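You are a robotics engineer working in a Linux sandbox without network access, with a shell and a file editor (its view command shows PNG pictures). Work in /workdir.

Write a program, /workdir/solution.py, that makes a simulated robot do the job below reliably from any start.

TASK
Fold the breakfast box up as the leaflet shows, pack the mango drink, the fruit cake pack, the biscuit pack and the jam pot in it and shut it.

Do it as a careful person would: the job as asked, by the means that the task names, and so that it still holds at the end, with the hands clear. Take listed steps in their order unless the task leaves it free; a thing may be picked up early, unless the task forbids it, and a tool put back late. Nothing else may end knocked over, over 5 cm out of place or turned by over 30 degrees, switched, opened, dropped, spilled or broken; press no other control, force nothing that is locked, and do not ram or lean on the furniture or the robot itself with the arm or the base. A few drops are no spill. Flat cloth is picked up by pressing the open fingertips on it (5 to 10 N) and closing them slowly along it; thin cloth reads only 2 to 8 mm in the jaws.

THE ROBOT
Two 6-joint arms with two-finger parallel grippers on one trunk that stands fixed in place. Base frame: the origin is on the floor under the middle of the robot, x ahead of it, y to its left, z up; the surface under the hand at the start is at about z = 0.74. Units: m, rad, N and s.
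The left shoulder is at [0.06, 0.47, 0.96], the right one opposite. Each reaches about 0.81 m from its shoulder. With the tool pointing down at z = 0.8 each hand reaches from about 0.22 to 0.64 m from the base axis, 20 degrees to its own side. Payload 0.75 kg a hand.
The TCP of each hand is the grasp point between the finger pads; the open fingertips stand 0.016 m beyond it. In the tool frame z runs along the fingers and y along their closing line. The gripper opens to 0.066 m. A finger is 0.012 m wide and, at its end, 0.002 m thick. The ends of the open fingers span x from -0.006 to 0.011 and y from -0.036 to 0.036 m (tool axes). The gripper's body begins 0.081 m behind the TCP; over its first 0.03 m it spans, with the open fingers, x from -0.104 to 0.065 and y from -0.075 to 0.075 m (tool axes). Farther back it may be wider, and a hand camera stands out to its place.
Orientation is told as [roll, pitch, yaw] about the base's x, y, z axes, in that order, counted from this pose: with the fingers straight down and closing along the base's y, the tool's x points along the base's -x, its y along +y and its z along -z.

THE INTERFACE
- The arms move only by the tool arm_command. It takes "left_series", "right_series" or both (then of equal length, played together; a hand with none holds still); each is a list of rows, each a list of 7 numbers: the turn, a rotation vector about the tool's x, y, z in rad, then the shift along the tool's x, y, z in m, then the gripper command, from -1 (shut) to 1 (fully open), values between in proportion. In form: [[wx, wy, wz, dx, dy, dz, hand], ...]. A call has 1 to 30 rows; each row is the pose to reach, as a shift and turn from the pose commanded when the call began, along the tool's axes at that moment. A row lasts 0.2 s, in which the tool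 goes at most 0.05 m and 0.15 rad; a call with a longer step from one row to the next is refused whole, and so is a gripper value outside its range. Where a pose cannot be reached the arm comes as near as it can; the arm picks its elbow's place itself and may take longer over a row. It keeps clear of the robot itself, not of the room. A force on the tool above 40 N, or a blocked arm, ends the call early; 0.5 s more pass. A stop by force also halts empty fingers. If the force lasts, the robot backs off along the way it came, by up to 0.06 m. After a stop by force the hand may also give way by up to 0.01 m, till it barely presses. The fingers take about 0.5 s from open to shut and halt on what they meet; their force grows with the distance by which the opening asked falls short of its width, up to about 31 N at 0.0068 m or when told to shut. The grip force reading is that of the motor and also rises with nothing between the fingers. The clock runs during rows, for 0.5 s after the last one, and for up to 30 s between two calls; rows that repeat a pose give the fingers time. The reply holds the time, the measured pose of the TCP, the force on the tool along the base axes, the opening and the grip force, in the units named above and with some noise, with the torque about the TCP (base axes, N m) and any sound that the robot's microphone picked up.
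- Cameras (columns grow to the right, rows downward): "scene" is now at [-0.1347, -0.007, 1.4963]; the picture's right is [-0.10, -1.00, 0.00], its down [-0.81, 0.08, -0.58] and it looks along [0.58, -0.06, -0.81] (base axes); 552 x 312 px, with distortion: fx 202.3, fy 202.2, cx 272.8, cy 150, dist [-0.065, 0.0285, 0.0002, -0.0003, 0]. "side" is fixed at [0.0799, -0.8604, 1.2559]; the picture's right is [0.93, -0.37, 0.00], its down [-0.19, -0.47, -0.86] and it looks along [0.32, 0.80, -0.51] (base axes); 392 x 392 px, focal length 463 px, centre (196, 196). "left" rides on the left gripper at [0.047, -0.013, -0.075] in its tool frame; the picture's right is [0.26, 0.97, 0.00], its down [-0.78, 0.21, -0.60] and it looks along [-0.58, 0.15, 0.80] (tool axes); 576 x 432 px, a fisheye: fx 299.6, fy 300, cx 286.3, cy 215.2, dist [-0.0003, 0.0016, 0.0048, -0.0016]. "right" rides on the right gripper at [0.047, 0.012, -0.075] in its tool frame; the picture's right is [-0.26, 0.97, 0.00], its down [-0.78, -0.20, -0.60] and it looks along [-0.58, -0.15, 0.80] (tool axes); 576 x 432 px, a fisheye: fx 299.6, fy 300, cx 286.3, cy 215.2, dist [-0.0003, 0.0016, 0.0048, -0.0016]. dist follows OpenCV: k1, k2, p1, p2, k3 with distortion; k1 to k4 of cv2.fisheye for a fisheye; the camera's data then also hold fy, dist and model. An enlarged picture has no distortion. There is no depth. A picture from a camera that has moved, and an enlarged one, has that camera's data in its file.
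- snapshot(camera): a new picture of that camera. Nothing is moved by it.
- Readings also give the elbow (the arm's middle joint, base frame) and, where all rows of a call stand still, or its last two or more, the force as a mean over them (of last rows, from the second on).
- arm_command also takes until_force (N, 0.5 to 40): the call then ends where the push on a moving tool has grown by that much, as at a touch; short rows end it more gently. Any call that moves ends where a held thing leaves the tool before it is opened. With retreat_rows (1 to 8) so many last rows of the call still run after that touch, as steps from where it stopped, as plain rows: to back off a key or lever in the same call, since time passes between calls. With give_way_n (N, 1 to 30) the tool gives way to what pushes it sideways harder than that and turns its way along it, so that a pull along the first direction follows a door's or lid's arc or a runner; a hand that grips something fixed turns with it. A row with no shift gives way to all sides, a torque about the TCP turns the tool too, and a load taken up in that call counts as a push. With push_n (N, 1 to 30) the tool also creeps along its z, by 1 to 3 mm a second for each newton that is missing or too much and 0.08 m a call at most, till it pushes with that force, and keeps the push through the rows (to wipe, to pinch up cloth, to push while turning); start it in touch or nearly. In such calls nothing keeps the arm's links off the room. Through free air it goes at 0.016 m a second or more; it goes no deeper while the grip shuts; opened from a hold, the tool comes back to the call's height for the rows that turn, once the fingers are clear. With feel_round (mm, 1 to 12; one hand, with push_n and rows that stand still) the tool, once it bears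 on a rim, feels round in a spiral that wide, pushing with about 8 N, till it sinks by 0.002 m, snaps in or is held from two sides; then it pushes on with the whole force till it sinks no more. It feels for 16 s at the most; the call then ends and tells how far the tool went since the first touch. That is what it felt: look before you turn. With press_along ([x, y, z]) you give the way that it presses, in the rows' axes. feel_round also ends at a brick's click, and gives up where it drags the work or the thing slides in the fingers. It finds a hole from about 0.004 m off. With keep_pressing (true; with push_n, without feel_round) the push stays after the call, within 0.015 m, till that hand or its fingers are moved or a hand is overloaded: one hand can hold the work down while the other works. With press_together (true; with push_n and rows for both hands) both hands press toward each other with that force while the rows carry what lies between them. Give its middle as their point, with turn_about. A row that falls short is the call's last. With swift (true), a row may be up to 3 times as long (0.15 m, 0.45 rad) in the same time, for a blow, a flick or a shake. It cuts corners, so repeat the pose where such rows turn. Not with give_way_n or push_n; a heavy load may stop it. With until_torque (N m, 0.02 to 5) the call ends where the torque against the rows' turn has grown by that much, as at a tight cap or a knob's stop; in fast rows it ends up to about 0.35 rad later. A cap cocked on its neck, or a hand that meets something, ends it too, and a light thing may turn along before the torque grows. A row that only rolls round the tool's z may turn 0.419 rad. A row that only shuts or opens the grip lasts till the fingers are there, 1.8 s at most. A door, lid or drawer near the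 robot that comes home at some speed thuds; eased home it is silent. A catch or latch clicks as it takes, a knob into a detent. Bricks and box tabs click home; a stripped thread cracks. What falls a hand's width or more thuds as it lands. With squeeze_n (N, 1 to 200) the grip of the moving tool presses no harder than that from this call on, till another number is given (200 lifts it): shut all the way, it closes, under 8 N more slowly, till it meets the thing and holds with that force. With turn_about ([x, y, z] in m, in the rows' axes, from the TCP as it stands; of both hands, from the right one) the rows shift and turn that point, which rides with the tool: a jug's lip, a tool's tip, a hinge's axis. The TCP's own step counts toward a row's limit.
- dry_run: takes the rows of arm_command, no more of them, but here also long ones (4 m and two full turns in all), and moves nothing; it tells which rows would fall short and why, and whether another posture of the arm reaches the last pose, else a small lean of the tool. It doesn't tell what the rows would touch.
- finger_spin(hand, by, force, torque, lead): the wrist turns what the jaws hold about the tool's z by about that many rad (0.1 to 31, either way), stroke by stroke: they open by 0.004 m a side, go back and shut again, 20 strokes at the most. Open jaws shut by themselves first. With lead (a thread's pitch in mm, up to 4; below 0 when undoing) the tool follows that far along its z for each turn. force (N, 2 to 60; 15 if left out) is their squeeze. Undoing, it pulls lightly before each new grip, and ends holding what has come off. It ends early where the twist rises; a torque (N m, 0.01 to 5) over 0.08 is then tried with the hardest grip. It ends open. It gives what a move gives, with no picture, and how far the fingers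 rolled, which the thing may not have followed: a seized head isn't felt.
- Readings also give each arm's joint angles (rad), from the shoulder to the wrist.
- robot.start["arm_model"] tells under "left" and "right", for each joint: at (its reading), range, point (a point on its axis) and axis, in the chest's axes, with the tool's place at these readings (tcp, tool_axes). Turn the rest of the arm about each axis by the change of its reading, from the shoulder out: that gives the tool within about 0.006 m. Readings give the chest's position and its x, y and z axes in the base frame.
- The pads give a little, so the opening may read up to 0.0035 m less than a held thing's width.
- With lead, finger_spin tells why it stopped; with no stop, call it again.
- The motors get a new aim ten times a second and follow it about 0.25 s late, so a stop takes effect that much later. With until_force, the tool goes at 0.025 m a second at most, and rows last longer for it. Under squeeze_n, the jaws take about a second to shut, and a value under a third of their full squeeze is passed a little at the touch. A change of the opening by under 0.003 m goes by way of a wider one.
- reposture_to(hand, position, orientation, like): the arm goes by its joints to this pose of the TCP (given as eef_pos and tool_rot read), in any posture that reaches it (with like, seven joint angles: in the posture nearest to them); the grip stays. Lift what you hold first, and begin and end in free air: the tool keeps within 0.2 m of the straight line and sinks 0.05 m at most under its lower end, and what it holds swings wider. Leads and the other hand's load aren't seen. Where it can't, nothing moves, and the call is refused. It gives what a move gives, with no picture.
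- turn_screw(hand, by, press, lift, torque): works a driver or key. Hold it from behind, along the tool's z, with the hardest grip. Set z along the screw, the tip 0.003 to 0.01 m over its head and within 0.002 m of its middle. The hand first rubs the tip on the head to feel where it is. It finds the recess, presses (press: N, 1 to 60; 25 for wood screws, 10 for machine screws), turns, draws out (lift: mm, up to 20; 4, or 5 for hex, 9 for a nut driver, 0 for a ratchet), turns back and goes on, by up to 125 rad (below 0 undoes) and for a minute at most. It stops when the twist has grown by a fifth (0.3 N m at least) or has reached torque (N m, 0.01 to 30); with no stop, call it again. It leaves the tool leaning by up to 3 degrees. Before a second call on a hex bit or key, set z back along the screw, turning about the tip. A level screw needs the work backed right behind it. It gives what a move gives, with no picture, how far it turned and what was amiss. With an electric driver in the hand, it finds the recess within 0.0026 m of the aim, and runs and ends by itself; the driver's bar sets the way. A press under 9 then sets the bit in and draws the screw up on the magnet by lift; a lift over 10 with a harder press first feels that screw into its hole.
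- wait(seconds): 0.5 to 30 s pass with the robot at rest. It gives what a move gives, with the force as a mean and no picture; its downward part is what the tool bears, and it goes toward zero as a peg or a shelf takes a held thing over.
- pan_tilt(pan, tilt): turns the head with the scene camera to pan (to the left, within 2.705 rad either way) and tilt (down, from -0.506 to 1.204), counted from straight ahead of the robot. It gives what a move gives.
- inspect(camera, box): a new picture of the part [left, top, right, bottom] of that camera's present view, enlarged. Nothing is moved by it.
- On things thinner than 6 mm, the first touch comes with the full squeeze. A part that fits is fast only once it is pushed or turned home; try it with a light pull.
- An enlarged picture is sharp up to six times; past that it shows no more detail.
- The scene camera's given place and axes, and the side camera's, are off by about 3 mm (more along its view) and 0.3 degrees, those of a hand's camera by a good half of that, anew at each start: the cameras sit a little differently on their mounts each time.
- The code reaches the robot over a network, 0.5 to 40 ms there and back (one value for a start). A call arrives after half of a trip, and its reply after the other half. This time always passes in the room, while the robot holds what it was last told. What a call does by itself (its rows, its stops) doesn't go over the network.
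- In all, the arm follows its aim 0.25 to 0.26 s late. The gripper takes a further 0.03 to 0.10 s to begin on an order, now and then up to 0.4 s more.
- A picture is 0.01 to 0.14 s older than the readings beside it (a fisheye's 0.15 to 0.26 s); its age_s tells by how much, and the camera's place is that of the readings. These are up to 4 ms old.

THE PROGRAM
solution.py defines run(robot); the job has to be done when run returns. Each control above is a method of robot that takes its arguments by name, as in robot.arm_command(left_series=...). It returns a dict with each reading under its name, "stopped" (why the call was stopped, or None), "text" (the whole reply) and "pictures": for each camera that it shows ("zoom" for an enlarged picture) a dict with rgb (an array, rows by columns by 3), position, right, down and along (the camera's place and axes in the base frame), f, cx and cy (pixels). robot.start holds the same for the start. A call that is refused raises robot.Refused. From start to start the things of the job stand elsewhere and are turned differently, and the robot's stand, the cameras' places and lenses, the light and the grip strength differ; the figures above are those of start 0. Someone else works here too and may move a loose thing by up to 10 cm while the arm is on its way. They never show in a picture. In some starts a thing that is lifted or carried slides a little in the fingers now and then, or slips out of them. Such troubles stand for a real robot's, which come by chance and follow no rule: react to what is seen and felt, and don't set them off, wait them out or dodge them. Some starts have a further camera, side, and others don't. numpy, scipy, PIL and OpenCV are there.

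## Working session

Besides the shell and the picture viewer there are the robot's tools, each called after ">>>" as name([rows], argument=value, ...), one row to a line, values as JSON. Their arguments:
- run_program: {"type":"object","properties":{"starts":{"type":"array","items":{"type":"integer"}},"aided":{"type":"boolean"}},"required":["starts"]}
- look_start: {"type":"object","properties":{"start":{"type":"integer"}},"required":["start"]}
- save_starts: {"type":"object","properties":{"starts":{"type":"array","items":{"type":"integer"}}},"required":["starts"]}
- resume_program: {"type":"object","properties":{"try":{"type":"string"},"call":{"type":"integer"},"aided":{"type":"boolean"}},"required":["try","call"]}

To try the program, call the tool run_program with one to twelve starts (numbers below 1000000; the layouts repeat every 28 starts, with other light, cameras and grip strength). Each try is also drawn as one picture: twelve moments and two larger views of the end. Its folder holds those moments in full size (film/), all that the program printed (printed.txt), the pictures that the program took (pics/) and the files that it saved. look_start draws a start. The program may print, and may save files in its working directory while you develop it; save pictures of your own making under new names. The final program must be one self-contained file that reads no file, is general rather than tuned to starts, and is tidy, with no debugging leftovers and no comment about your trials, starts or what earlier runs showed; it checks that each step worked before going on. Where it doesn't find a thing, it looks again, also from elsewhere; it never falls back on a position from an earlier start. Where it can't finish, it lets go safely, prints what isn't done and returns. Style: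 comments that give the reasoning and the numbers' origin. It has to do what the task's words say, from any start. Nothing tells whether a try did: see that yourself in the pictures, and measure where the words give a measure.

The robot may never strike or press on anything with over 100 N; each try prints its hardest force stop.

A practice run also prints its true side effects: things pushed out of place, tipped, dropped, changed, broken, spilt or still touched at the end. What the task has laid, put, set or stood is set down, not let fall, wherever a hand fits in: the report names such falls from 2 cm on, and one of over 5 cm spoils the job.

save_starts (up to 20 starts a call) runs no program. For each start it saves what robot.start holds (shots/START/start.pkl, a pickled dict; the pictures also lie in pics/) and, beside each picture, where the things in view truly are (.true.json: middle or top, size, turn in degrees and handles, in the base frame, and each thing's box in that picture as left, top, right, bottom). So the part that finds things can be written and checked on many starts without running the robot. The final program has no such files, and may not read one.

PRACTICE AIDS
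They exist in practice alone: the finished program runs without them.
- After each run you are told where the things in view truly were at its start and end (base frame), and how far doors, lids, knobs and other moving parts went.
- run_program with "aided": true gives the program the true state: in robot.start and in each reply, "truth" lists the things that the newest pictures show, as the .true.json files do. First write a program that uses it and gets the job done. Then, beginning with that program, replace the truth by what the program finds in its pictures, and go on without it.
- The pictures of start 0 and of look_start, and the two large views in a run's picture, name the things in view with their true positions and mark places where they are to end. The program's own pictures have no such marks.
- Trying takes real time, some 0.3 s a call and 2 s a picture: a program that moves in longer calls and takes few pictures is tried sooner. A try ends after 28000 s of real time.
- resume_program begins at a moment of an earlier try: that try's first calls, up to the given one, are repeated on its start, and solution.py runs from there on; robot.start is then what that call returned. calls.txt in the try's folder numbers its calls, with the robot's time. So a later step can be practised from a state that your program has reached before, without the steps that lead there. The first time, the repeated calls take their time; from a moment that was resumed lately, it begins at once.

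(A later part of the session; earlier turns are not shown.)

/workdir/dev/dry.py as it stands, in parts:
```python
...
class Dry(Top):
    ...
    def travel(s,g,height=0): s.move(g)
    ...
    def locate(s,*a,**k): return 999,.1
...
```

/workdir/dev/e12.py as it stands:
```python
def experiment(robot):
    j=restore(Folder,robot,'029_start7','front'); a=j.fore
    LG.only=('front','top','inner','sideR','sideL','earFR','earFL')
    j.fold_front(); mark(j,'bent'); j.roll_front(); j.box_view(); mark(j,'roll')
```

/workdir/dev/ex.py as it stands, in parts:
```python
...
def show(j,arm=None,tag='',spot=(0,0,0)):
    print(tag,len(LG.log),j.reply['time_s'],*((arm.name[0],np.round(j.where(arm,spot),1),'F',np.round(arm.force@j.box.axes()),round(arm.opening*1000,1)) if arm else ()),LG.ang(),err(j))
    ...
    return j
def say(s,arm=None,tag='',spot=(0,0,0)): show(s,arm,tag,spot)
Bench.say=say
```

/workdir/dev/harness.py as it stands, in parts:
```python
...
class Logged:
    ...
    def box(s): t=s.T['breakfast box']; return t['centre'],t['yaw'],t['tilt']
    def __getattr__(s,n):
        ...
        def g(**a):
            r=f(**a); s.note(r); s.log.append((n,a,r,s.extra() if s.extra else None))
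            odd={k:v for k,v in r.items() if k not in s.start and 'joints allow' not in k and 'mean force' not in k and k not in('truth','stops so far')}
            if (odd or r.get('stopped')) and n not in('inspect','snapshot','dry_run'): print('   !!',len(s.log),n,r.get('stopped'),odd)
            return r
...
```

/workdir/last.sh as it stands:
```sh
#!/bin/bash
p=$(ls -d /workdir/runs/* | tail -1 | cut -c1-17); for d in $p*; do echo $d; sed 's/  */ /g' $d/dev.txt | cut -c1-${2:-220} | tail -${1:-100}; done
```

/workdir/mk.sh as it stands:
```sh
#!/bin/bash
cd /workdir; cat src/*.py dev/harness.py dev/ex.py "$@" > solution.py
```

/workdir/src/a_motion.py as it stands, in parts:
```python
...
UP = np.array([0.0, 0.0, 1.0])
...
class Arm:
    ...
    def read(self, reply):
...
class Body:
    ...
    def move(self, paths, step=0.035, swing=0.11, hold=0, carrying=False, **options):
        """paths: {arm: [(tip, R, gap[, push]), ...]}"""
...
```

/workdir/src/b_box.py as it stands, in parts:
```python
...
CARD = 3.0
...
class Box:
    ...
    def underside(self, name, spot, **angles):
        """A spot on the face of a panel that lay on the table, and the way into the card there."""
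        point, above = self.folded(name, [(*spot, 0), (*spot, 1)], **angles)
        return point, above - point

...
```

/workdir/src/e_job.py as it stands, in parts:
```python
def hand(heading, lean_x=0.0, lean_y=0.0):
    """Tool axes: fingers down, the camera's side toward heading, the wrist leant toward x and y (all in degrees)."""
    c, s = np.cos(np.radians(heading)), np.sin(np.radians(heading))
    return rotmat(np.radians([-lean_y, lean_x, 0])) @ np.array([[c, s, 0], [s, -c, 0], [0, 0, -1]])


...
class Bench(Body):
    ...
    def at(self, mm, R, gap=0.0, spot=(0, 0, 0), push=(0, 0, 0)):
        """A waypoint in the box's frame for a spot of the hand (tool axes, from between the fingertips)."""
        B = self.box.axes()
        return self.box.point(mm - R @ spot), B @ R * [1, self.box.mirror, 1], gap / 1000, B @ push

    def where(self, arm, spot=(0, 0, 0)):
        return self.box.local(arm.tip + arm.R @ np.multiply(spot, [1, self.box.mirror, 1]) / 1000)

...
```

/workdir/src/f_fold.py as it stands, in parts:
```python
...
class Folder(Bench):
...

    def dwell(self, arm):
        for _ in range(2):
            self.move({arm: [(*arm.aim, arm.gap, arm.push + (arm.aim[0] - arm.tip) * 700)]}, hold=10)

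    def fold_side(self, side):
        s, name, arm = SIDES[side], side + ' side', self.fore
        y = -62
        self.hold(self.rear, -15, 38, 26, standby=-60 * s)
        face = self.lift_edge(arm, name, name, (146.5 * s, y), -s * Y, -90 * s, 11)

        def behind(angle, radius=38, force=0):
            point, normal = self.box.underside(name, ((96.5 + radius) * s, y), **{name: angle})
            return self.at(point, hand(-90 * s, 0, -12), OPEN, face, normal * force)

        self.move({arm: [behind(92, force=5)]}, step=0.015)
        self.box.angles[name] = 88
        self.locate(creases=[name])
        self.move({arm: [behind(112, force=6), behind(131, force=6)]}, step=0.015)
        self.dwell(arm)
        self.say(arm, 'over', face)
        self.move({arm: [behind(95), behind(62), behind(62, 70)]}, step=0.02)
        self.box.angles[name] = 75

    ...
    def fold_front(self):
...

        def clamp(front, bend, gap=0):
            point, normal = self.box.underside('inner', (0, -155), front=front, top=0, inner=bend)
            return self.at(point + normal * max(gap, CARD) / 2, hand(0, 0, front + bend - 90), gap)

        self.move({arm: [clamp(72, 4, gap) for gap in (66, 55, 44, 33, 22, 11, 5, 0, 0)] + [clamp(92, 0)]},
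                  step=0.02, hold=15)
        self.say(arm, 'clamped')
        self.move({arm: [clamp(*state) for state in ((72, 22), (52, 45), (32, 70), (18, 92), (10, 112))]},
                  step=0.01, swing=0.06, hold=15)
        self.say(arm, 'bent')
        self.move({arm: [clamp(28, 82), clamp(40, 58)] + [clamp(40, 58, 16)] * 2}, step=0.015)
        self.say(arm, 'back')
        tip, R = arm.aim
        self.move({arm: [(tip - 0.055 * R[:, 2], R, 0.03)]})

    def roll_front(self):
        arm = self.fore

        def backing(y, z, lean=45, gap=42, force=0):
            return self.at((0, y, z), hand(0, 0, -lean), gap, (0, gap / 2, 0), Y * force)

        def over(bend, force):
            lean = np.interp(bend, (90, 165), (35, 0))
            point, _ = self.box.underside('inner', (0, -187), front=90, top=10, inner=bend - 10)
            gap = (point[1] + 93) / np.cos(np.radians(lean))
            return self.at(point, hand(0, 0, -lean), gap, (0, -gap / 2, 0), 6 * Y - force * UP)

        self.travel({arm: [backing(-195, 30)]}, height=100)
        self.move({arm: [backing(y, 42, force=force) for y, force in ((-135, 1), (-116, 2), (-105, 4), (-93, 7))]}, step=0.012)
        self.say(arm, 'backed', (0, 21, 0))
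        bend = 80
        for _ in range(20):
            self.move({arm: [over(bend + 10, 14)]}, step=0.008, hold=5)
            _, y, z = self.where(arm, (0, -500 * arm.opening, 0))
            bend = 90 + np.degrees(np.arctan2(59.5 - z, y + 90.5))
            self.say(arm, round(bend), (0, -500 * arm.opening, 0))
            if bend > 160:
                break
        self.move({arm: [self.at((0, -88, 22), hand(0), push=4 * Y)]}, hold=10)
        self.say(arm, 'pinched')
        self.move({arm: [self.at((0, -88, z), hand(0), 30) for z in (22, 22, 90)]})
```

>>> resume_program(try="029_start7", call=117, aided=true)

```text
start 7: the program ran to its end; ended at 289 s after 33 calls; force stops 0; side effects: hk box is still touched; hk box left side is still touched; picture: runs/035_start7/film.png
truly, at the start (base frame, m): breakfast box middle [0.462, 0.07, 0.741], turned -175.0 degrees; mango drink middle [0.319, 0.318, 0.756], turned 78.0 degrees; breakfast box inside top [0.462, 0.068, 0.743], turned -175.0 degrees; fruit cake pack middle [0.329, 0.442, 0.756], turned -48.0 degrees; biscuit pack middle [0.327, -0.371, 0.753], turned -134.0 degrees; jam pot middle [0.445, -0.479, 0.757], turned 174.0 degrees; breakfast box inner wall middle [0.446, 0.244, 0.741], turned to -0.0 degrees (shut 90.0, open 0.0); breakfast box wall top middle [0.448, 0.215, 0.741], turned to -0.0 degrees (shut 90.0, open 0.0); breakfast box front wall middle [0.451, 0.187, 0.741], turned to -0.0 degrees (shut 90.0, open 0.0); breakfast box right lid wing middle [0.373, -0.172, 0.741], turned to 0.0 degrees (shut 90.0, open 0.0); breakfast box right back ear middle [0.352, -0.058, 0.741], turned to 0.0 degrees (shut 90.0, open 0.0); breakfast box right front ear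 middle [0.329, 0.175, 0.741], turned to -0.0 degrees (shut 90.0, open 0.0); breakfast box left front ear middle [0.572, 0.198, 0.741], turned to -0.0 degrees (shut 90.0, open 0.0); breakfast box lid middle [0.484, -0.158, 0.741], turned to 0.0 degrees (shut 90.0, open 0.0); breakfast box back wall middle [0.473, -0.047, 0.741], turned to -0.0 degrees (shut 90.0, open 0.0); breakfast box right side middle [0.341, 0.058, 0.741], turned to 0.0 degrees (shut 90.0, open 0.0)
truly, at the end (base frame, m): breakfast box middle [0.429, 0.02, 0.741], turned 178.0 degrees; mango drink middle [0.319, 0.318, 0.756], turned 78.0 degrees; breakfast box inside top [0.429, 0.018, 0.743], turned 178.0 degrees; fruit cake pack middle [0.329, 0.442, 0.756], turned -48.0 degrees; biscuit pack middle [0.326, -0.372, 0.753], turned -133.0 degrees; jam pot middle [0.445, -0.479, 0.757], turned 174.0 degrees; breakfast box left side middle [0.525, 0.017, 0.767], turned to 90.0 degrees (shut 90.0, open 0.0); breakfast box inner wall middle [0.432, 0.121, 0.799], turned to 73.1 degrees (shut 90.0, open 0.0); breakfast box left back ear middle [0.495, -0.069, 0.767], turned to 92.3 degrees (shut 90.0, open 0.0); breakfast box wall top middle [0.432, 0.143, 0.785], turned to 29.4 degrees (shut 90.0, open 0.0); breakfast box front wall middle [0.432, 0.127, 0.762], turned to 52.1 degrees (shut 90.0, open 0.0); breakfast box left front ear middle [0.499, 0.107, 0.767], turned to 87.4 degrees (shut 90.0, open 0.0); breakfast box right front ear middle [0.358, 0.112, 0.772], turned to 86.9 degrees (shut 90.0, open 0.0); breakfast box back wall middle [0.426, -0.097, 0.742], turned to 0.1 degrees (shut 90.0, open 0.0); breakfast box right side middle [0.327, 0.023, 0.767], turned to 78.2 degrees (shut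 90.0, open 0.0); breakfast box right back ear middle [0.353, -0.066, 0.772], turned to 91.1 degrees (shut 90.0, open 0.0)
truly, parts that move: breakfast box inner wall turns from 90 (shut) to 0 (open) degrees: -0 at the start, -0 to 125.1 on the way, 73.1 at the end; breakfast box wall top turns from 90 (shut) to 0 (open) degrees: -0 at the start, -0.1 to 58.4 on the way, 29.4 at the end; breakfast box front wall turns from 90 (shut) to 0 (open) degrees: -0 at the start, -0 to 90.5 on the way, 52.1 at the end; breakfast box right lid wing turns from 90 (shut) to 0 (open) degrees: 0 at the start, 0 to 0 on the way, 0 at the end; breakfast box right back ear turns from 90 (shut) to 0 (open) degrees: 0 at the start, 0 to 91.4 on the way, 91.1 at the end; breakfast box right front ear turns from 90 (shut) to 0 (open) degrees: -0 at the start, -0 to 95.8 on the way, 86.9 at the end; breakfast box left front ear turns from 90 (shut) to 0 (open) degrees: -0 at the start, -0 to 90 on the way, 87.4 at the end; breakfast box lid turns from 90 (shut) to 0 (open) degrees: 0 at the start, -0.1 to 0 on the way, -0.1 at the end
```

```bash
cd /workdir && ./last.sh 40 150 | sed 's/err.*//' | grep -v '^hooked\|^arc\|^up\|^clamped\|^bent\|^back '
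```

```text
/workdir/runs/035_start7
braced 120 229.4 r [-80. 40.8 13.9] F [-9. -7. 13.] 41.8 sideR=77.9 sideL=90.0 earFR=86.7? earFL=82.4 
MARK bent 136 262.1 front=33.8 top=1.2 inner=55.3 sideR=77.8 sideL=89.2 earFR=86.9 earFL=84.5 
backed 138 268.6 l [ -0.6 -90. 44.2] F [ 5. -6. 3.] 42.5 front=88.2 top=2.6 inner=63.7 sideR=77.7 sideL=89.3 earFR=89.1 earFL=89.5 
94 139 270.8 l [ 2.3 -50.3 56.4] F [ 0. -1. 8.] 50.7 front=87.9 top=6.8 inner=90.6 sideR=79.2 sideL=89.4 earFR=93.4 earFL=89.5 
103 140 272.8 l [ 2.3 -48.8 50.1] F [ 1. -1. 10.] 45.6 front=90.3 top=6.2 inner=97.9 sideR=81.4 sideL=89.4 earFR=95.8 earFL=89.8 
 !! 141 arm_command stopped in row 4 (left hand): the held thing left the tool; the commanded pose is now the measured one {'stopped in row 4 (left ha
126 142 275.1 l [ 8.9 -53.8 33.2] F [ 0. -0. 5.] 41.8 front=89.8 top=10.2 inner=119.4 sideR=84.0 sideL=89.2 earFR=89.6 earFL=89.6 
 !! 143 arm_command stopped in row 7 (left hand): the held thing left the tool; the commanded pose is now the measured one {'stopped in row 7 (left ha
141 144 278.2 l [ 8.7 -59.5 21.9] F [3. 1. 4.] 31.3 front=89.8 top=24.4 inner=121.5 sideR=85.8 sideL=89.4 earFR=89.6 earFL=89.6 
151 145 280.1 l [ 8.5 -66.6 17. ] F [ 5. -4. 7.] 23.1 front=90.4 top=32.2 inner=125.1 sideR=86.7 sideL=89.7 earFR=89.9 earFL=89.9 
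160 146 282.4 l [ 8.7 -72.8 11.3] F [ 5. -5. 4.] 17.3 front=90.5 top=43.4 inner=124.2 sideR=87.3 sideL=89.9 earFR=89.9 earFL=90.0 
166 147 284.1 l [ 8.6 -78.3 10. ] F [ 5. -4. 4.] 11.6 front=90.5 top=52.7 inner=122.4 sideR=87.5 sideL=90.0 earFR=89.9 earFL=90.0 
pinched 148 287.1 l [ 8.8 -85.5 9.8] F [ 5. -2. -1.] 8.2 front=90.5 top=58.4 inner=121.0 sideR=87.7 sideL=90.1 earFR=90.0 earFL=90.0 
MARK roll 150 288.7 front=52.1 top=29.4 inner=73.1 sideR=78.2 sideL=90.0 earFR=86.9 earFL=87.4 
```

```bash
cd /workdir
python3 - <<'E'
s=open('src/f_fold.py').read()
i=s.index("        def clamp(front"); k=s.index("    def roll_front")
s=s[:i]+'''        def clamp(front, bend, gap=0):
            point, normal = self.box.underside('inner', (0, y), **{'front': front, 'top': 0, 'inner': 0, crease: bend})
            return self.at(point + normal * max(gap, CARD) / 2, hand(0, 0, front + bend - 90), gap)

        for crease, y in (('inner', -155), ('top', -143.5)):
            self.move({arm: [clamp(76, 2, gap) for gap in np.linspace(1000 * arm.gap, 0, 7)]}, step=0.02, hold=2)
            self.say(arm, 'clamped')
            self.move({arm: [clamp(*state) for state in ((68, 22), (52, 45), (32, 70), (18, 92), (10, 112))]},
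                      step=0.01, swing=0.08, hold=12)
            self.say(arm, 'bent')
            self.move({arm: [clamp(28, 82), clamp(52, 45), clamp(68, 22), clamp(78, 0), clamp(78, 0, 7)]}, step=0.015, hold=1)
            self.say(arm, 'back')
        tip, R = arm.aim
        self.move({arm: [(tip, R, 0.05), (tip - 0.065 * R[:, 2], R, 0.066)]})

'''+s[k:]
s=s.replace("(0, -187), front=90, top=10, inner=bend - 10)","(0, -185), front=90, top=bend / 3, inner=bend * 2 / 3)")
s=s.replace("np.arctan2(59.5 - z, y + 90.5)","np.arctan2(58 - z, y + 85)")
open('src/f_fold.py','w').write(s)
E
./mk.sh dev/e12.py; CL=14 python3 dev/fake.py 7
```

```text
7 | sim time | 294.3 | lines | 24
```

>>> resume_program(try="029_start7", call=117, aided=true)

```text
start 7: the program ran to its end; ended at 297 s after 36 calls; force stops 0; side effects: hk box is still touched; hk box left side is still touched; picture: runs/036_start7/film.png
truly, at the start (base frame, m): breakfast box middle [0.462, 0.07, 0.741], turned -175.0 degrees; mango drink middle [0.319, 0.318, 0.756], turned 78.0 degrees; breakfast box inside top [0.462, 0.068, 0.743], turned -175.0 degrees; fruit cake pack middle [0.329, 0.442, 0.756], turned -48.0 degrees; biscuit pack middle [0.327, -0.371, 0.753], turned -134.0 degrees; jam pot middle [0.445, -0.479, 0.757], turned 174.0 degrees; breakfast box inner wall middle [0.446, 0.244, 0.741], turned to -0.0 degrees (shut 90.0, open 0.0); breakfast box wall top middle [0.448, 0.215, 0.741], turned to -0.0 degrees (shut 90.0, open 0.0); breakfast box front wall middle [0.451, 0.187, 0.741], turned to -0.0 degrees (shut 90.0, open 0.0); breakfast box right lid wing middle [0.373, -0.172, 0.741], turned to 0.0 degrees (shut 90.0, open 0.0); breakfast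 box right back ear middle [0.352, -0.058, 0.741], turned to 0.0 degrees (shut 90.0, open 0.0); breakfast box right front ear middle [0.329, 0.175, 0.741], turned to -0.0 degrees (shut 90.0, open 0.0); breakfast box left front ear middle [0.572, 0.198, 0.741], turned to -0.0 degrees (shut 90.0, open 0.0); breakfast box lid middle [0.484, -0.158, 0.741], turned to 0.0 degrees (shut 90.0, open 0.0); breakfast box back wall middle [0.473, -0.047, 0.741], turned to -0.0 degrees (shut 90.0, open 0.0); breakfast box right side middle [0.341, 0.058, 0.741], turned to 0.0 degrees (shut 90.0, open 0.0)
truly, at the end (base frame, m): breakfast box middle [0.429, 0.019, 0.741], turned 178.0 degrees; mango drink middle [0.319, 0.318, 0.756], turned 78.0 degrees; breakfast box inside top [0.429, 0.018, 0.743], turned 178.0 degrees; fruit cake pack middle [0.329, 0.442, 0.756], turned -48.0 degrees; biscuit pack middle [0.326, -0.372, 0.753], turned -133.0 degrees; jam pot middle [0.445, -0.479, 0.757], turned 174.0 degrees; breakfast box left side middle [0.526, 0.017, 0.767], turned to 89.9 degrees (shut 90.0, open 0.0); breakfast box inner wall middle [0.432, 0.121, 0.8], turned to 72.0 degrees (shut 90.0, open 0.0); breakfast box left back ear middle [0.495, -0.07, 0.767], turned to 92.3 degrees (shut 90.0, open 0.0); breakfast box wall top middle [0.433, 0.143, 0.785], turned to 29.2 degrees (shut 90.0, open 0.0); breakfast box front wall middle [0.432, 0.127, 0.762], turned to 52.0 degrees (shut 90.0, open 0.0); breakfast box left front ear middle [0.499, 0.107, 0.767], turned to 87.3 degrees (shut 90.0, open 0.0); breakfast box right front ear middle [0.359, 0.111, 0.772], turned to 86.9 degrees (shut 90.0, open 0.0); breakfast box back wall middle [0.426, -0.098, 0.742], turned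 to 0.1 degrees (shut 90.0, open 0.0); breakfast box right side middle [0.328, 0.022, 0.767], turned to 78.2 degrees (shut 90.0, open 0.0); breakfast box right back ear middle [0.353, -0.066, 0.772], turned to 91.1 degrees (shut 90.0, open 0.0)
truly, parts that move: breakfast box inner wall turns from 90 (shut) to 0 (open) degrees: -0 at the start, -0 to 123.5 on the way, 72 at the end; breakfast box wall top turns from 90 (shut) to 0 (open) degrees: -0 at the start, -3.5 to 58.5 on the way, 29.2 at the end; breakfast box front wall turns from 90 (shut) to 0 (open) degrees: -0 at the start, -0 to 90.5 on the way, 52 at the end; breakfast box right lid wing turns from 90 (shut) to 0 (open) degrees: 0 at the start, 0 to 0 on the way, 0 at the end; breakfast box right back ear turns from 90 (shut) to 0 (open) degrees: 0 at the start, 0 to 91.4 on the way, 91.1 at the end; breakfast box right front ear turns from 90 (shut) to 0 (open) degrees: -0 at the start, -0 to 94.8 on the way, 86.9 at the end; breakfast box left front ear turns from 90 (shut) to 0 (open) degrees: -0 at the start, -0 to 90 on the way, 87.3 at the end; breakfast box lid turns from 90 (shut) to 0 (open) degrees: 0 at the start, -0.1 to 0 on the way, -0.1 at the end
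```

```bash
cd /workdir && ./last.sh 40 150 | sed 's/err.*//' | grep -v '^hooked\|^arc\|^up'
```

```text
/workdir/runs/036_start7
braced 120 229.4 r [-80.1 40.8 13.8] F [-11. -8. 13.] 41.8 sideR=77.9 sideL=90.0 earFR=86.7? earFL=82.4 
clamped 131 247.9 l [ -1.5 -108.5 62.8] F [-8. 5. 1.] 2.0 front=70.2 top=4.1 inner=3.7 sideR=77.9 sideL=89.6 earFR=86.5 earFL=88.4 
bent 133 253.9 l [ -0.7 -140.6 19.9] F [ 5. -4. 4.] 2.0 front=11.2 top=9.8 inner=98.8 sideR=77.9 sideL=89.7 earFR=86.5 earFL=83.7 
back 134 257.3 l [ -1.3 -105.8 61.3] F [ 1. -4. 0.] 8.2 front=69.0 top=-1.0 inner=23.2 sideR=77.9 sideL=89.6 earFR=86.5 earFL=88.3 
clamped 135 260.2 l [ -2.4 -108. 55.8] F [-5. -0. 0.] 2.0 front=69.9 top=-3.5 inner=12.8 sideR=77.9 sideL=89.7 earFR=86.5 earFL=88.4 
bent 137 266.1 l [ -2.3 -142.6 15.8] F [ 7. -10. 7.] 2.0 front=10.8 top=25.1 inner=84.4 sideR=77.9 sideL=89.7 earFR=86.5 earFL=83.7 
back 138 269.6 l [ -2.4 -104.9 55.2] F [ 6. -9. 7.] 7.5 front=69.1 top=6.0 inner=15.1 sideR=77.9 sideL=89.7 earFR=86.5 earFL=88.3 
MARK bent 139 272.0 front=32.4 top=9.7 inner=35.1 sideR=77.8 sideL=89.7 earFR=86.5 earFL=85.0 
backed 141 277.7 l [ -1. -90.6 44.9] F [ 4. -6. 2.] 42.5 front=87.5 top=13.2 inner=51.7 sideR=77.7 sideL=89.7 earFR=88.9 earFL=89.5 
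93 142 279.9 l [ 1.5 -50.1 56.4] F [ 0. -0. 9.] 50.7 front=88.0 top=16.5 inner=80.6 sideR=79.4 sideL=89.8 earFR=94.8 earFL=89.5 
 !! 143 arm_command stopped in row 6 (left hand): the held thing left the tool; the commanded pose is now the measured one {'stopped in row 6 (left ha
116 144 282.8 l [ 6.5 -49.6 41.1] F [-2. 2. 5.] 46.2 front=87.3 top=21.1 inner=97.8 sideR=82.9 sideL=89.3 earFR=89.1 earFL=89.4 
134 145 284.8 l [ 7.8 -54. 27.8] F [ 4. -2. 6.] 38.1 front=89.2 top=25.9 inner=110.6 sideR=84.2 sideL=89.6 earFR=89.5 earFL=89.6 
 !! 146 arm_command stopped in row 7 (left hand): the held thing left the tool; the commanded pose is now the measured one {'stopped in row 7 (left ha
148 147 287.6 l [ 8.4 -59.9 18. ] F [ 5. -3. 6.] 29.9 front=89.6 top=32.5 inner=117.9 sideR=86.0 sideL=89.3 earFR=89.6 earFL=89.6 
159 148 289.6 l [ 8.1 -67.1 12. ] F [ 6. -4. 5.] 22.1 front=90.4 top=37.9 inner=123.5 sideR=86.9 sideL=89.5 earFR=89.9 earFL=89.9 
 !! 149 arm_command stopped in row 6 (left hand): the held thing left the tool; the commanded pose is now the measured one {'stopped in row 6 (left ha
166 150 292.6 l [ 9.1 -72.8 7.3] F [ 5. -3. 2.] 16.7 front=90.5 top=46.2 inner=123.2 sideR=87.4 sideL=89.2 earFR=89.9 earFL=90.0 
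pinched 151 295.6 l [ 7.1 -85.9 8.9] F [ -3. 5. -12.] 8.2 front=90.5 top=58.5 inner=120.9 sideR=87.7 sideL=89.4 earFR=90.0 earFL=90.0 
MARK roll 153 296.9 front=52.0 top=29.2 inner=72.0 sideR=78.2 sideL=89.9 earFR=86.9 earFL=87.3 
```

```bash
cd /workdir && python3 - <<'E'
s=open('src/f_fold.py').read()
s=s.replace("""(('inner', -155), ('top', -143.5)):
            self.move({arm: [clamp(76, 2, gap) for gap in np.linspace(1000 * arm.gap, 0, 7)]}, step=0.02, hold=2)
""","""(('inner', -155), ('top', -141.5)):
            self.move({arm: [clamp(74, 2, gap) for gap in np.linspace(1000 * arm.gap, 16, 5)]}, step=0.02)
            self.settle(arm)
            self.move({arm: [(*clamp(74, 2, gap)[:3], arm.push) for gap in (11, 6, 0)]}, hold=2)
""")
s=s.replace("clamp(78, 0), clamp(78, 0, 7)]}","clamp(78, 0), clamp(78, 0, 16)]}")
s=s.replace("""    def dwell(self, arm):
        for _ in range(2):
            self.move({arm: [(*arm.aim, arm.gap, arm.push + (arm.aim[0] - arm.tip) * 700)]}, hold=10)
""","""    def settle(self, arm, rows=0):
        for _ in range(2):
            self.move({arm: [(*arm.aim, arm.gap, arm.push + (arm.aim[0] - arm.tip) * 700)]}, hold=rows)
""").replace("self.dwell(arm)","self.settle(arm, 10)")
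s=s.replace("6 * Y - force * UP)","6 * Y - np.interp(bend, (100, 150), (force, 0)) * UP)")
open('src/f_fold.py','w').write(s)
E
./mk.sh dev/e12.py; CL=14 python3 dev/fake.py 7
```

```text
7 | sim time | 299.1 | lines | 24
```

>>> resume_program(try="029_start7", call=117, aided=true)

```text
start 7: the program ran to its end; ended at 328 s after 59 calls; force stops 0; side effects: hk box is still touched; hk box left side is still touched; picture: runs/037_start7/film.png
truly, at the start (base frame, m): breakfast box middle [0.462, 0.07, 0.741], turned -175.0 degrees; mango drink middle [0.319, 0.318, 0.756], turned 78.0 degrees; breakfast box inside top [0.462, 0.068, 0.743], turned -175.0 degrees; fruit cake pack middle [0.329, 0.442, 0.756], turned -48.0 degrees; biscuit pack middle [0.327, -0.371, 0.753], turned -134.0 degrees; jam pot middle [0.445, -0.479, 0.757], turned 174.0 degrees; breakfast box inner wall middle [0.446, 0.244, 0.741], turned to -0.0 degrees (shut 90.0, open 0.0); breakfast box wall top middle [0.448, 0.215, 0.741], turned to -0.0 degrees (shut 90.0, open 0.0); breakfast box front wall middle [0.451, 0.187, 0.741], turned to -0.0 degrees (shut 90.0, open 0.0); breakfast box right lid wing middle [0.373, -0.172, 0.741], turned to 0.0 degrees (shut 90.0, open 0.0); breakfast box right back ear middle [0.352, -0.058, 0.741], turned to 0.0 degrees (shut 90.0, open 0.0); breakfast box right front ear middle [0.329, 0.175, 0.741], turned to -0.0 degrees (shut 90.0, open 0.0); breakfast box left front ear middle [0.572, 0.198, 0.741], turned to -0.0 degrees (shut 90.0, open 0.0); breakfast box lid middle [0.484, -0.158, 0.741], turned to 0.0 degrees (shut 90.0, open 0.0); breakfast box back wall middle [0.473, -0.047, 0.741], turned to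 -0.0 degrees (shut 90.0, open 0.0); breakfast box right side middle [0.341, 0.058, 0.741], turned to 0.0 degrees (shut 90.0, open 0.0)
truly, at the end (base frame, m): breakfast box middle [0.431, 0.017, 0.741], turned 179.0 degrees; mango drink middle [0.319, 0.318, 0.756], turned 78.0 degrees; breakfast box inside top [0.431, 0.015, 0.743], turned 179.0 degrees; fruit cake pack middle [0.329, 0.442, 0.756], turned -48.0 degrees; biscuit pack middle [0.326, -0.372, 0.753], turned -133.0 degrees; jam pot middle [0.445, -0.479, 0.757], turned 174.0 degrees; breakfast box left side middle [0.527, 0.014, 0.767], turned to 91.5 degrees (shut 90.0, open 0.0); breakfast box inner wall middle [0.433, 0.119, 0.801], turned to 68.0 degrees (shut 90.0, open 0.0); breakfast box left back ear middle [0.496, -0.072, 0.766], turned to 92.3 degrees (shut 90.0, open 0.0); breakfast box wall top middle [0.434, 0.14, 0.785], turned to 30.6 degrees (shut 90.0, open 0.0); breakfast box front wall middle [0.434, 0.124, 0.762], turned to 51.5 degrees (shut 90.0, open 0.0); breakfast box right front ear middle [0.36, 0.108, 0.772], turned to 86.9 degrees (shut 90.0, open 0.0); breakfast box left front ear middle [0.5, 0.104, 0.766], turned to 88.5 degrees (shut 90.0, open 0.0); breakfast box back wall middle [0.428, -0.101, 0.741], turned to 0.1 degrees (shut 90.0, open 0.0); breakfast box right side middle [0.329, 0.019, 0.767], turned to 78.2 degrees (shut 90.0, open 0.0); breakfast box right back ear middle [0.355, -0.069, 0.772], turned to 91.1 degrees (shut 90.0, open 0.0)
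truly, parts that move: breakfast box inner wall turns from 90 (shut) to 0 (open) degrees: -0 at the start, -0 to 121.2 on the way, 68 at the end; breakfast box wall top turns from 90 (shut) to 0 (open) degrees: -0 at the start, -4 to 58.1 on the way, 30.6 at the end; breakfast box front wall turns from 90 (shut) to 0 (open) degrees: -0 at the start, -0 to 90.5 on the way, 51.5 at the end; breakfast box right lid wing turns from 90 (shut) to 0 (open) degrees: 0 at the start, 0 to 0 on the way, 0 at the end; breakfast box right back ear turns from 90 (shut) to 0 (open) degrees: 0 at the start, 0 to 91.4 on the way, 91.1 at the end; breakfast box right front ear turns from 90 (shut) to 0 (open) degrees: -0 at the start, -0 to 94.6 on the way, 86.9 at the end; breakfast box left front ear turns from 90 (shut) to 0 (open) degrees: -0 at the start, -0 to 90 on the way, 88.5 at the end; breakfast box lid turns from 90 (shut) to 0 (open) degrees: 0 at the start, -0.1 to 0 on the way, -0.1 at the end
```

```bash
cd /workdir && ./last.sh 40 150 | sed 's/err.*//' | grep -v '^hooked\|^arc\|^up\|^braced'
```

```text
/workdir/runs/037_start7
clamped 134 250.7 l [ 0.2 -108.1 62.7] F [-9. 4. -0.] 2.0 front=71.1 top=2.6 inner=2.0 sideR=77.8 sideL=90.8 earFR=86.8 earFL=88.8 
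bent 136 256.8 l [ 1.1 -140.8 19. ] F [ 8. -6. 5.] 2.0 front=10.5 top=9.7 inner=99.7 sideR=77.8 sideL=90.9 earFR=86.8 earFL=83.7 
back 137 259.8 l [ -0.2 -105. 61.9] F [ 3. -6. 9.] 17.7 front=61.9 inner=44.1 sideR=77.8 sideL=90.7 earFR=86.8 earFL=88.4 
 !! 138 arm_command stopped in row 4 (left hand): the held thing left the tool; the commanded pose is now the measured one {'stopped in row 4 (left ha
clamped 142 265.7 l [ 1.7 -100.4 53. ] F [-10. 1. 2.] 3.1 front=75.7 top=-4.0 inner=10.1 sideR=77.8 sideL=90.9 earFR=86.8 earFL=89.0 
bent 144 272.0 l [ 1.5 -140. 10. ] F [10. -9. 6.] 4.8 front=5.5 top=55.6 inner=66.0 sideR=77.8 sideL=91.2 earFR=86.8 earFL=83.7 
back 145 275.5 l [ -0.4 -102.2 47.5] F [ 6. -9. 1.] 14.6 front=65.5 top=16.6 inner=16.8 sideR=77.8 sideL=90.9 earFR=86.8 earFL=88.7 
MARK bent 146 277.5 front=27.5 top=25.3 inner=30.4 sideR=77.8 sideL=91.0 earFR=86.8 earFL=86.8 
backed 148 283.2 l [ -0.5 -91.1 42.1] F [ 5. -7. 2.] 42.5 front=85.6 top=29.3 inner=40.5 sideR=77.7 sideL=91.0 earFR=88.8 earFL=89.4 
94 149 285.4 l [ 0.5 -49.5 55.2] F [-2. -0. 9.] 50.7 front=88.8 top=24.8 inner=72.9 sideR=80.0 sideL=91.1 earFR=94.6 earFL=89.6 
118 150 287.3 l [ 6.2 -49.8 39.3] F [1. 0. 4.] 46.2 front=86.1 top=42.3 inner=79.4 sideR=84.2 sideL=91.2 earFR=89.0 earFL=89.5 
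 !! 151 arm_command stopped in row 8 (left hand): the held thing left the tool; the commanded pose is now the measured one {'stopped in row 8 (left ha
130 152 290.4 l [ 5.8 -53. 31. ] F [ 5. -4. 4.] 37.7 front=87.7 top=46.0 inner=87.3 sideR=84.8 sideL=90.8 earFR=89.3 earFL=89.5 
 !! 153 arm_command stopped in row 3 (left hand): the held thing left the tool; the commanded pose is now the measured one {'stopped in row 3 (left ha
138 154 292.9 l [ 5.1 -57.7 27.9] F [ 7. -7. -0.] 31.6 front=88.0 top=48.3 inner=93.6 sideR=85.8 sideL=91.0 earFR=89.3 earFL=89.5 
 !! 155 arm_command stopped in row 3 (left hand): the held thing left the tool; the commanded pose is now the measured one {'stopped in row 3 (left ha
144 156 295.3 l [ 4.3 -61.4 25.6] F [ 8. -8. 0.] 27.5 front=88.5 top=49.5 inner=98.9 sideR=86.2 sideL=90.9 earFR=89.4 earFL=89.6 
 !! 157 arm_command stopped in row 3 (left hand): the held thing left the tool; the commanded pose is now the measured one {'stopped in row 3 (left ha
145 158 298.1 l [ 2.7 -62.5 25.3] F [ 6. -5. 1.] 25.2 front=88.7 top=48.4 inner=103.3 sideR=86.3 sideL=90.9 earFR=89.5 earFL=89.6 
 !! 159 arm_command stopped in row 4 (left hand): the held thing left the tool; the commanded pose is now the measured one {'stopped in row 4 (left ha
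146 160 301.0 l [ 2.5 -62.6 24.9] F [ 1. -3. 6.] 24.5 front=89.6 top=45.5 inner=106.6 sideR=86.3 sideL=91.2 earFR=90.3 earFL=89.6 
147 161 302.8 l [ 2.3 -63.3 24.8] F [ 8. -7. 3.] 23.8 front=89.0 top=46.3 inner=107.3 sideR=86.4 sideL=91.3 earFR=89.5 earFL=89.6 
147 162 304.6 l [ 2.3 -63.5 24.6] F [ 7. -7. 2.] 23.5 front=89.0 top=46.4 inner=107.5 sideR=86.5 sideL=91.4 earFR=89.5 earFL=89.6 
147 163 306.3 l [ 2.3 -63.6 24.5] F [ 7. -7. 2.] 23.5 front=89.0 top=46.5 inner=107.5 sideR=86.5 sideL=91.4 earFR=89.5 earFL=89.6 
147 164 308.1 l [ 2.3 -63.5 24.5] F [ 7. -7. 3.] 23.5 front=89.0 top=46.5 inner=107.5 sideR=86.5 sideL=91.4 earFR=89.5 earFL=89.6 
147 165 309.8 l [ 2.3 -63.5 24.5] F [ 2. -2. 4.] 23.5 front=89.0 top=46.5 inner=107.5 sideR=86.5 sideL=91.5 earFR=89.5 earFL=89.6 
147 166 311.6 l [ 2.3 -63.5 24.5] F [ 2. -2. 4.] 23.5 front=89.0 top=46.5 inner=107.5 sideR=86.5 sideL=91.5 earFR=89.5 earFL=89.6 
147 167 313.4 l [ 2.3 -63.5 24.5] F [ 2. -2. 4.] 23.5 front=89.0 top=46.6 inner=107.5 sideR=86.5 sideL=91.5 earFR=89.5 earFL=89.6 
147 168 315.1 l [ 2.3 -63.5 24.5] F [ 1. -2. 4.] 23.5 front=89.0 top=46.6 inner=107.5 sideR=86.5 sideL=91.5 earFR=89.5 earFL=89.6 
147 169 316.9 l [ 2.3 -63.4 24.5] F [ 2. -3. 3.] 23.5 front=89.0 top=46.6 inner=107.5 sideR=86.5 sideL=91.5 earFR=89.5 earFL=89.6 
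147 170 318.6 l [ 2.1 -63.1 24. ] F [-3. 2. 4.] 23.5 front=89.2 top=46.6 inner=107.5 sideR=86.5 sideL=91.5 earFR=89.7 earFL=89.6 
147 171 320.4 l [ 2.1 -63.1 24. ] F [ 2. -2. 2.] 23.5 front=89.1 top=46.7 inner=107.5 sideR=86.5 sideL=91.5 earFR=89.6 earFL=89.6 
147 172 322.1 l [ 2.1 -63.2 24. ] F [ 3. -3. 3.] 23.5 front=89.0 top=46.8 inner=107.6 sideR=86.5 sideL=91.5 earFR=89.5 earFL=89.6 
148 173 323.9 l [ 2.1 -63.3 23.9] F [ 6. -7. 2.] 23.5 front=89.0 top=46.9 inner=107.8 sideR=86.6 sideL=91.5 earFR=89.5 earFL=89.6 
pinched 174 326.7 l [ 2.3 -82. 22.4] F [ 7. -6. 2.] 8.2 front=90.5 top=58.1 inner=121.2 sideR=87.7 sideL=91.6 earFR=90.0 earFL=90.0 
MARK roll 176 328.2 front=51.5 top=30.6 inner=68.0 sideR=78.2 sideL=91.5 earFR=86.9 earFL=88.5 
```

```bash
cd /workdir
python3 - <<'E'
s=open('src/f_fold.py').read()
s=s.replace("(('inner', -155), ('top', -141.5))","(('top', -142.5),)")
s=s.replace("""            if bend > 160:
                break
""","""            if bend > 125:
                break
        self.move({arm: [over(bend, 14) for bend in (150, 160, 170)]}, step=0.004, hold=3)
        self.say(arm, 'rolled')
""")
open('src/f_fold.py','w').write(s)
s=open('dev/harness.py').read()
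s=s.replace("print('   !!',len(s.log),n,r.get('stopped'),odd)","print('   !!',len(s.log),(r.get('stopped') or '').split(';')[0][11:],{k:v for k,v in odd.items() if 'stopped' not in k} or '')")
open('dev/harness.py','w').write(s)
E
./mk.sh dev/e12.py; CL=14 python3 dev/fake.py 7
```

```text
7 | sim time | 281.1 | lines | 18
```

>>> resume_program(try="029_start7", call=117, aided=true)

```text
start 7: the program ran to its end; ended at 307 s after 46 calls; force stops 0; side effects: hk box is still touched; hk box left side is still touched; picture: runs/038_start7/film.png
truly, at the start (base frame, m): breakfast box middle [0.462, 0.07, 0.741], turned -175.0 degrees; mango drink middle [0.319, 0.318, 0.756], turned 78.0 degrees; breakfast box inside top [0.462, 0.068, 0.743], turned -175.0 degrees; fruit cake pack middle [0.329, 0.442, 0.756], turned -48.0 degrees; biscuit pack middle [0.327, -0.371, 0.753], turned -134.0 degrees; jam pot middle [0.445, -0.479, 0.757], turned 174.0 degrees; breakfast box inner wall middle [0.446, 0.244, 0.741], turned to -0.0 degrees (shut 90.0, open 0.0); breakfast box wall top middle [0.448, 0.215, 0.741], turned to -0.0 degrees (shut 90.0, open 0.0); breakfast box front wall middle [0.451, 0.187, 0.741], turned to -0.0 degrees (shut 90.0, open 0.0); breakfast box right lid wing middle [0.373, -0.172, 0.741], turned to 0.0 degrees (shut 90.0, open 0.0); breakfast box right back ear middle [0.352, -0.058, 0.741], turned to 0.0 degrees (shut 90.0, open 0.0); breakfast box right front ear middle [0.329, 0.175, 0.741], turned to -0.0 degrees (shut 90.0, open 0.0); breakfast box left front ear middle [0.572, 0.198, 0.741], turned to -0.0 degrees (shut 90.0, open 0.0); breakfast box lid middle [0.484, -0.158, 0.741], turned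 to 0.0 degrees (shut 90.0, open 0.0); breakfast box back wall middle [0.473, -0.047, 0.741], turned to -0.0 degrees (shut 90.0, open 0.0); breakfast box right side middle [0.341, 0.058, 0.741], turned to 0.0 degrees (shut 90.0, open 0.0)
truly, at the end (base frame, m): breakfast box middle [0.431, 0.018, 0.741], turned 178.0 degrees; mango drink middle [0.319, 0.318, 0.756], turned 78.0 degrees; breakfast box inside top [0.431, 0.017, 0.743], turned 178.0 degrees; fruit cake pack middle [0.329, 0.442, 0.756], turned -48.0 degrees; biscuit pack middle [0.327, -0.371, 0.753], turned -133.0 degrees; jam pot middle [0.445, -0.479, 0.757], turned 174.0 degrees; breakfast box left side middle [0.527, 0.016, 0.767], turned to 91.3 degrees (shut 90.0, open 0.0); breakfast box inner wall middle [0.433, 0.12, 0.803], turned to 34.1 degrees (shut 90.0, open 0.0); breakfast box left back ear middle [0.496, -0.071, 0.766], turned to 92.3 degrees (shut 90.0, open 0.0); breakfast box wall top middle [0.434, 0.141, 0.784], turned to 58.1 degrees (shut 90.0, open 0.0); breakfast box front wall middle [0.434, 0.126, 0.761], turned to 50.7 degrees (shut 90.0, open 0.0); breakfast box left front ear middle [0.5, 0.105, 0.766], turned to 88.3 degrees (shut 90.0, open 0.0); breakfast box right front ear middle [0.36, 0.11, 0.772], turned to 86.9 degrees (shut 90.0, open 0.0); breakfast box back wall middle [0.428, -0.099, 0.741], turned to 0.1 degrees (shut 90.0, open 0.0); breakfast box right side middle [0.329, 0.021, 0.767], turned to 78.2 degrees (shut 90.0, open 0.0); breakfast box right back ear middle [0.355, -0.067, 0.772], turned to 91.1 degrees (shut 90.0, open 0.0)
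truly, parts that move: breakfast box inner wall turns from 90 (shut) to 0 (open) degrees: -0 at the start, -4 to 64.6 on the way, 34.1 at the end; breakfast box wall top turns from 90 (shut) to 0 (open) degrees: -0 at the start, -0.1 to 104.1 on the way, 58.1 at the end; breakfast box front wall turns from 90 (shut) to 0 (open) degrees: -0 at the start, -0 to 89.4 on the way, 50.7 at the end; breakfast box right lid wing turns from 90 (shut) to 0 (open) degrees: 0 at the start, 0 to 0 on the way, 0 at the end; breakfast box right back ear turns from 90 (shut) to 0 (open) degrees: 0 at the start, 0 to 91.4 on the way, 91.1 at the end; breakfast box right front ear turns from 90 (shut) to 0 (open) degrees: -0 at the start, -0 to 104.6 on the way, 86.9 at the end; breakfast box left front ear turns from 90 (shut) to 0 (open) degrees: -0 at the start, -0 to 89.6 on the way, 88.3 at the end; breakfast box lid turns from 90 (shut) to 0 (open) degrees: 0 at the start, -0.1 to 0 on the way, -0.1 at the end
```

```bash
cd /workdir && ./last.sh 40 150 | sed 's/err.*//' | grep -v '^hooked\|^arc\|^up\|^braced\|left the tool'
```

```text
/workdir/runs/038_start7
clamped 134 250.9 l [ 1.1 -104.7 52.2] F [-7. 3. 1.] 2.0 front=71.6 top=3.4 inner=1.1 sideR=77.7 sideL=90.9 earFR=86.9 earFL=88.9 
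bent 136 257.0 l [ 1. -136.9 13.5] F [ 6. -6. 5.] 2.4 front=10.8 top=104.1 inner=6.1 sideR=77.7 sideL=91.0 earFR=86.9 earFL=83.7 
back 137 260.0 l [ -1.4 -102.8 51. ] F [ 5. -8. 5.] 15.0 front=64.7 top=37.2 inner=-4.0 sideR=77.7 sideL=90.7 earFR=86.9 earFL=88.5 
MARK bent 138 262.2 front=32.8 top=49.0 sideR=77.7 sideL=90.8 earFR=86.8 earFL=86.8 
backed 140 267.9 l [ -0.4 -92.2 43.4] F [ 4. -7. 3.] 42.5 front=85.6 top=59.2 inner=1.6 sideR=77.8 sideL=90.8 earFR=96.8 earFL=89.4 
105 141 270.1 l [ 3.7 -53.7 49.7] F [ 1. -3. 6.] 50.0 front=82.5 top=94.8 inner=8.0 sideR=91.4 sideL=90.9 earFR=104.6 earFL=89.3 
106 143 272.9 l [ 1.2 -50. 47.7] F [ 3. -6. 16.] 45.9 front=83.0 top=92.3 inner=12.9 sideR=91.8 sideL=91.0 earFR=104.3 earFL=89.3 
107 144 274.7 l [ 1.2 -49.9 47.3] F [ 7. -8. 16.] 45.6 front=83.1 top=91.5 inner=14.4 sideR=91.8 sideL=91.1 earFR=103.7 earFL=89.4 
107 145 276.4 l [ 1.2 -49.7 47. ] F [ 5. -7. 13.] 45.6 front=83.3 top=91.3 inner=14.8 sideR=91.8 sideL=91.2 earFR=103.2 earFL=89.4 
107 146 278.2 l [ 1.3 -49.5 46.8] F [ 8. -9. 17.] 45.6 front=83.4 top=91.2 inner=15.1 sideR=91.8 sideL=91.3 earFR=102.7 earFL=89.4 
107 147 279.9 l [ 1.2 -49.4 46.8] F [ 7. -9. 16.] 45.6 front=83.6 top=91.2 inner=15.2 sideR=91.8 sideL=91.4 earFR=102.2 earFL=89.4 
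108 148 281.7 l [ 1.4 -49.2 46.6] F [ 6. -8. 16.] 45.6 front=83.6 top=91.2 inner=15.3 sideR=91.8 sideL=91.4 earFR=101.8 earFL=89.4 
108 149 283.5 l [ 1.4 -49.2 46.5] F [ 6. -8. 15.] 45.6 front=83.7 top=91.2 inner=15.6 sideR=91.7 sideL=91.4 earFR=101.3 earFL=89.4 
108 150 285.2 l [ 1.4 -49.3 46.1] F [ 7. -8. 15.] 45.2 front=83.8 top=91.0 inner=16.3 sideR=91.8 sideL=91.4 earFR=100.7 earFL=89.4 
109 151 287.0 l [ 1.4 -49.6 45.7] F [ 4. -7. 14.] 44.9 front=83.8 top=90.6 inner=17.6 sideR=91.8 sideL=91.5 earFR=99.9 earFL=89.4 
110 152 288.7 l [ 1.3 -49.7 45.3] F [ 7. -9. 16.] 44.5 front=83.7 top=90.2 inner=18.7 sideR=91.8 sideL=91.5 earFR=99.1 earFL=89.4 
111 153 290.5 l [ 1.4 -49.9 44.9] F [ 6. -9. 14.] 44.2 front=83.7 top=90.2 inner=19.3 sideR=91.7 sideL=91.5 earFR=98.4 earFL=89.4 
112 154 292.2 l [ 1.1 -50.4 43.9] F [ 7. -8. 14.] 43.9 front=83.7 top=89.8 inner=21.1 sideR=91.8 sideL=91.5 earFR=97.5 earFL=89.4 
115 155 294.0 l [ 1.2 -51.5 42.5] F [ 6. -10. 15.] 42.2 front=83.9 top=87.2 inner=27.0 sideR=91.8 sideL=91.5 earFR=96.2 earFL=89.4 
119 156 296.3 l [ 1.1 -53.2 40.3] F [ 4. -7. 12.] 40.1 front=84.0 top=84.8 inner=33.9 sideR=91.7 sideL=91.5 earFR=94.4 earFL=89.4 
124 157 298.0 l [ 0.9 -54.8 37.6] F [ 6. -8. 11.] 37.7 front=84.5 top=82.4 inner=41.9 sideR=91.7 sideL=91.5 earFR=92.6 earFL=89.4 
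133 159 300.4 l [ 2.9 -55.2 30.2] F [ 3. -2. 2.] 34.3 front=89.1 top=97.0 inner=35.4 sideR=90.0 sideL=90.5 earFR=89.6 earFL=89.6 
rolled 160 302.3 l [ 2.4 -78.3 25.4] F [10. -9. 4.] 18.7 front=89.1 top=97.6 inner=61.2 sideR=90.0 sideL=90.9 earFR=89.6 earFL=89.6 
pinched 161 305.1 l [ 2.4 -79.1 25.8] F [-5. 10. -5.] 18.0 front=88.8 top=95.5 inner=64.6 sideR=89.9 sideL=91.0 earFR=89.5 earFL=89.6 
MARK roll 163 306.4 front=50.7 top=58.1 inner=34.1 sideR=78.2 sideL=91.3 earFR=86.9 earFL=88.3 
```

```bash
cd /workdir
python3 - <<'E'
s=open('dev/ex.py').read()
s=s.replace("def say(s,arm=None,tag='',spot=(0,0,0)): show(s,arm,tag,spot)","""def say(s,arm=None,tag='',spot=(0,0,0)):
    show(s,arm,tag,spot)
    if type(LG._r).__name__!='Fake': pickle.dump(({k:v for k,v in s.__dict__.items() if k!='robot'},LG.T,len(LG.log)),open(f'{len(LG.log)}.pkl','wb'))""")
open('dev/ex.py','w').write(s)
s=open('src/f_fold.py').read()
i=s.index("        def over(bend, force)")
s=s[:i]+'''        def over(bend, force, radius=35):
            lean = np.interp(bend, (90, 160), (35, -10))
            point, _ = self.box.underside('inner', (0, -149.5 - radius), front=90, top=min(bend, 85), inner=max(bend - 85, 0))
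            gap = (point[1] + 92) / np.cos(np.radians(lean))
            return self.at(point, hand(0, 0, -lean), gap, (0, -gap / 2, 0), 10 * Y - force * UP)

        self.travel({arm: [backing(-195, 30)]}, height=100)
        self.locate(creases=['front', 'top'])
        self.move({arm: [backing(y, 42, force=force) for y, force in ((-135, 1), (-116, 2), (-105, 4), (-92, 10))]}, step=0.012)
        self.say(arm, 'backed', (0, 21, 0))
        for row in ((95, 6), (72, 0)):
            self.move({arm: [over(*row)]}, step=0.008, hold=2)
            self.say(arm, row)
        bend = 95
        for _ in range(10):
            self.move({arm: [over(bend + 12, 14)]}, step=0.008, hold=5)
            _, y, z = self.where(arm, (0, -500 * arm.opening, 0))
            bend = 90 + np.degrees(np.arctan2(55 - z, y + 84))
            self.say(arm, round(bend), (0, -500 * arm.opening, 0))
            if bend > 120:
                break
        self.move({arm: [over(145, 3, 38), over(155, 0, 41), over(160, 0, 41)]}, step=0.004, hold=3)
        self.say(arm, 'rolled', (0, -500 * arm.opening, 0))
        self.move({arm: [self.at((0, -86, 14), hand(0, 0, 8), push=4 * UP)]}, hold=5)
        self.say(arm, 'pinched')
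        self.move({arm: [self.at((0, -88, 14), hand(0))]}, hold=5)
        self.say(arm, 'pinched')
        self.move({arm: [self.at((0, -88, z), hand(0), 30) for z in (22, 22, 90)]})
'''
s=s.replace("        self.move({arm: [(tip, R, 0.05), (tip - 0.065 * R[:, 2], R, 0.066)]})\n","        self.move({arm: [(tip, R, 0.05), (tip - 0.065 * R[:, 2], R, 0.066)]})\n        self.box.angles.update(front=33, top=48)\n")
s=s.replace("(18, 92), (10, 112))]}","(18, 88), (14, 98))]}")
open('src/f_fold.py','w').write(s)
E
./mk.sh dev/e12.py; CL=14 python3 dev/fake.py 7
```

```text
7 | sim time | 279.0 | lines | 17
    send:204<roll_front:877< hands 5 rcam/lrail
    send:204<roll_front:879< hands 9 lrail/rcam
```

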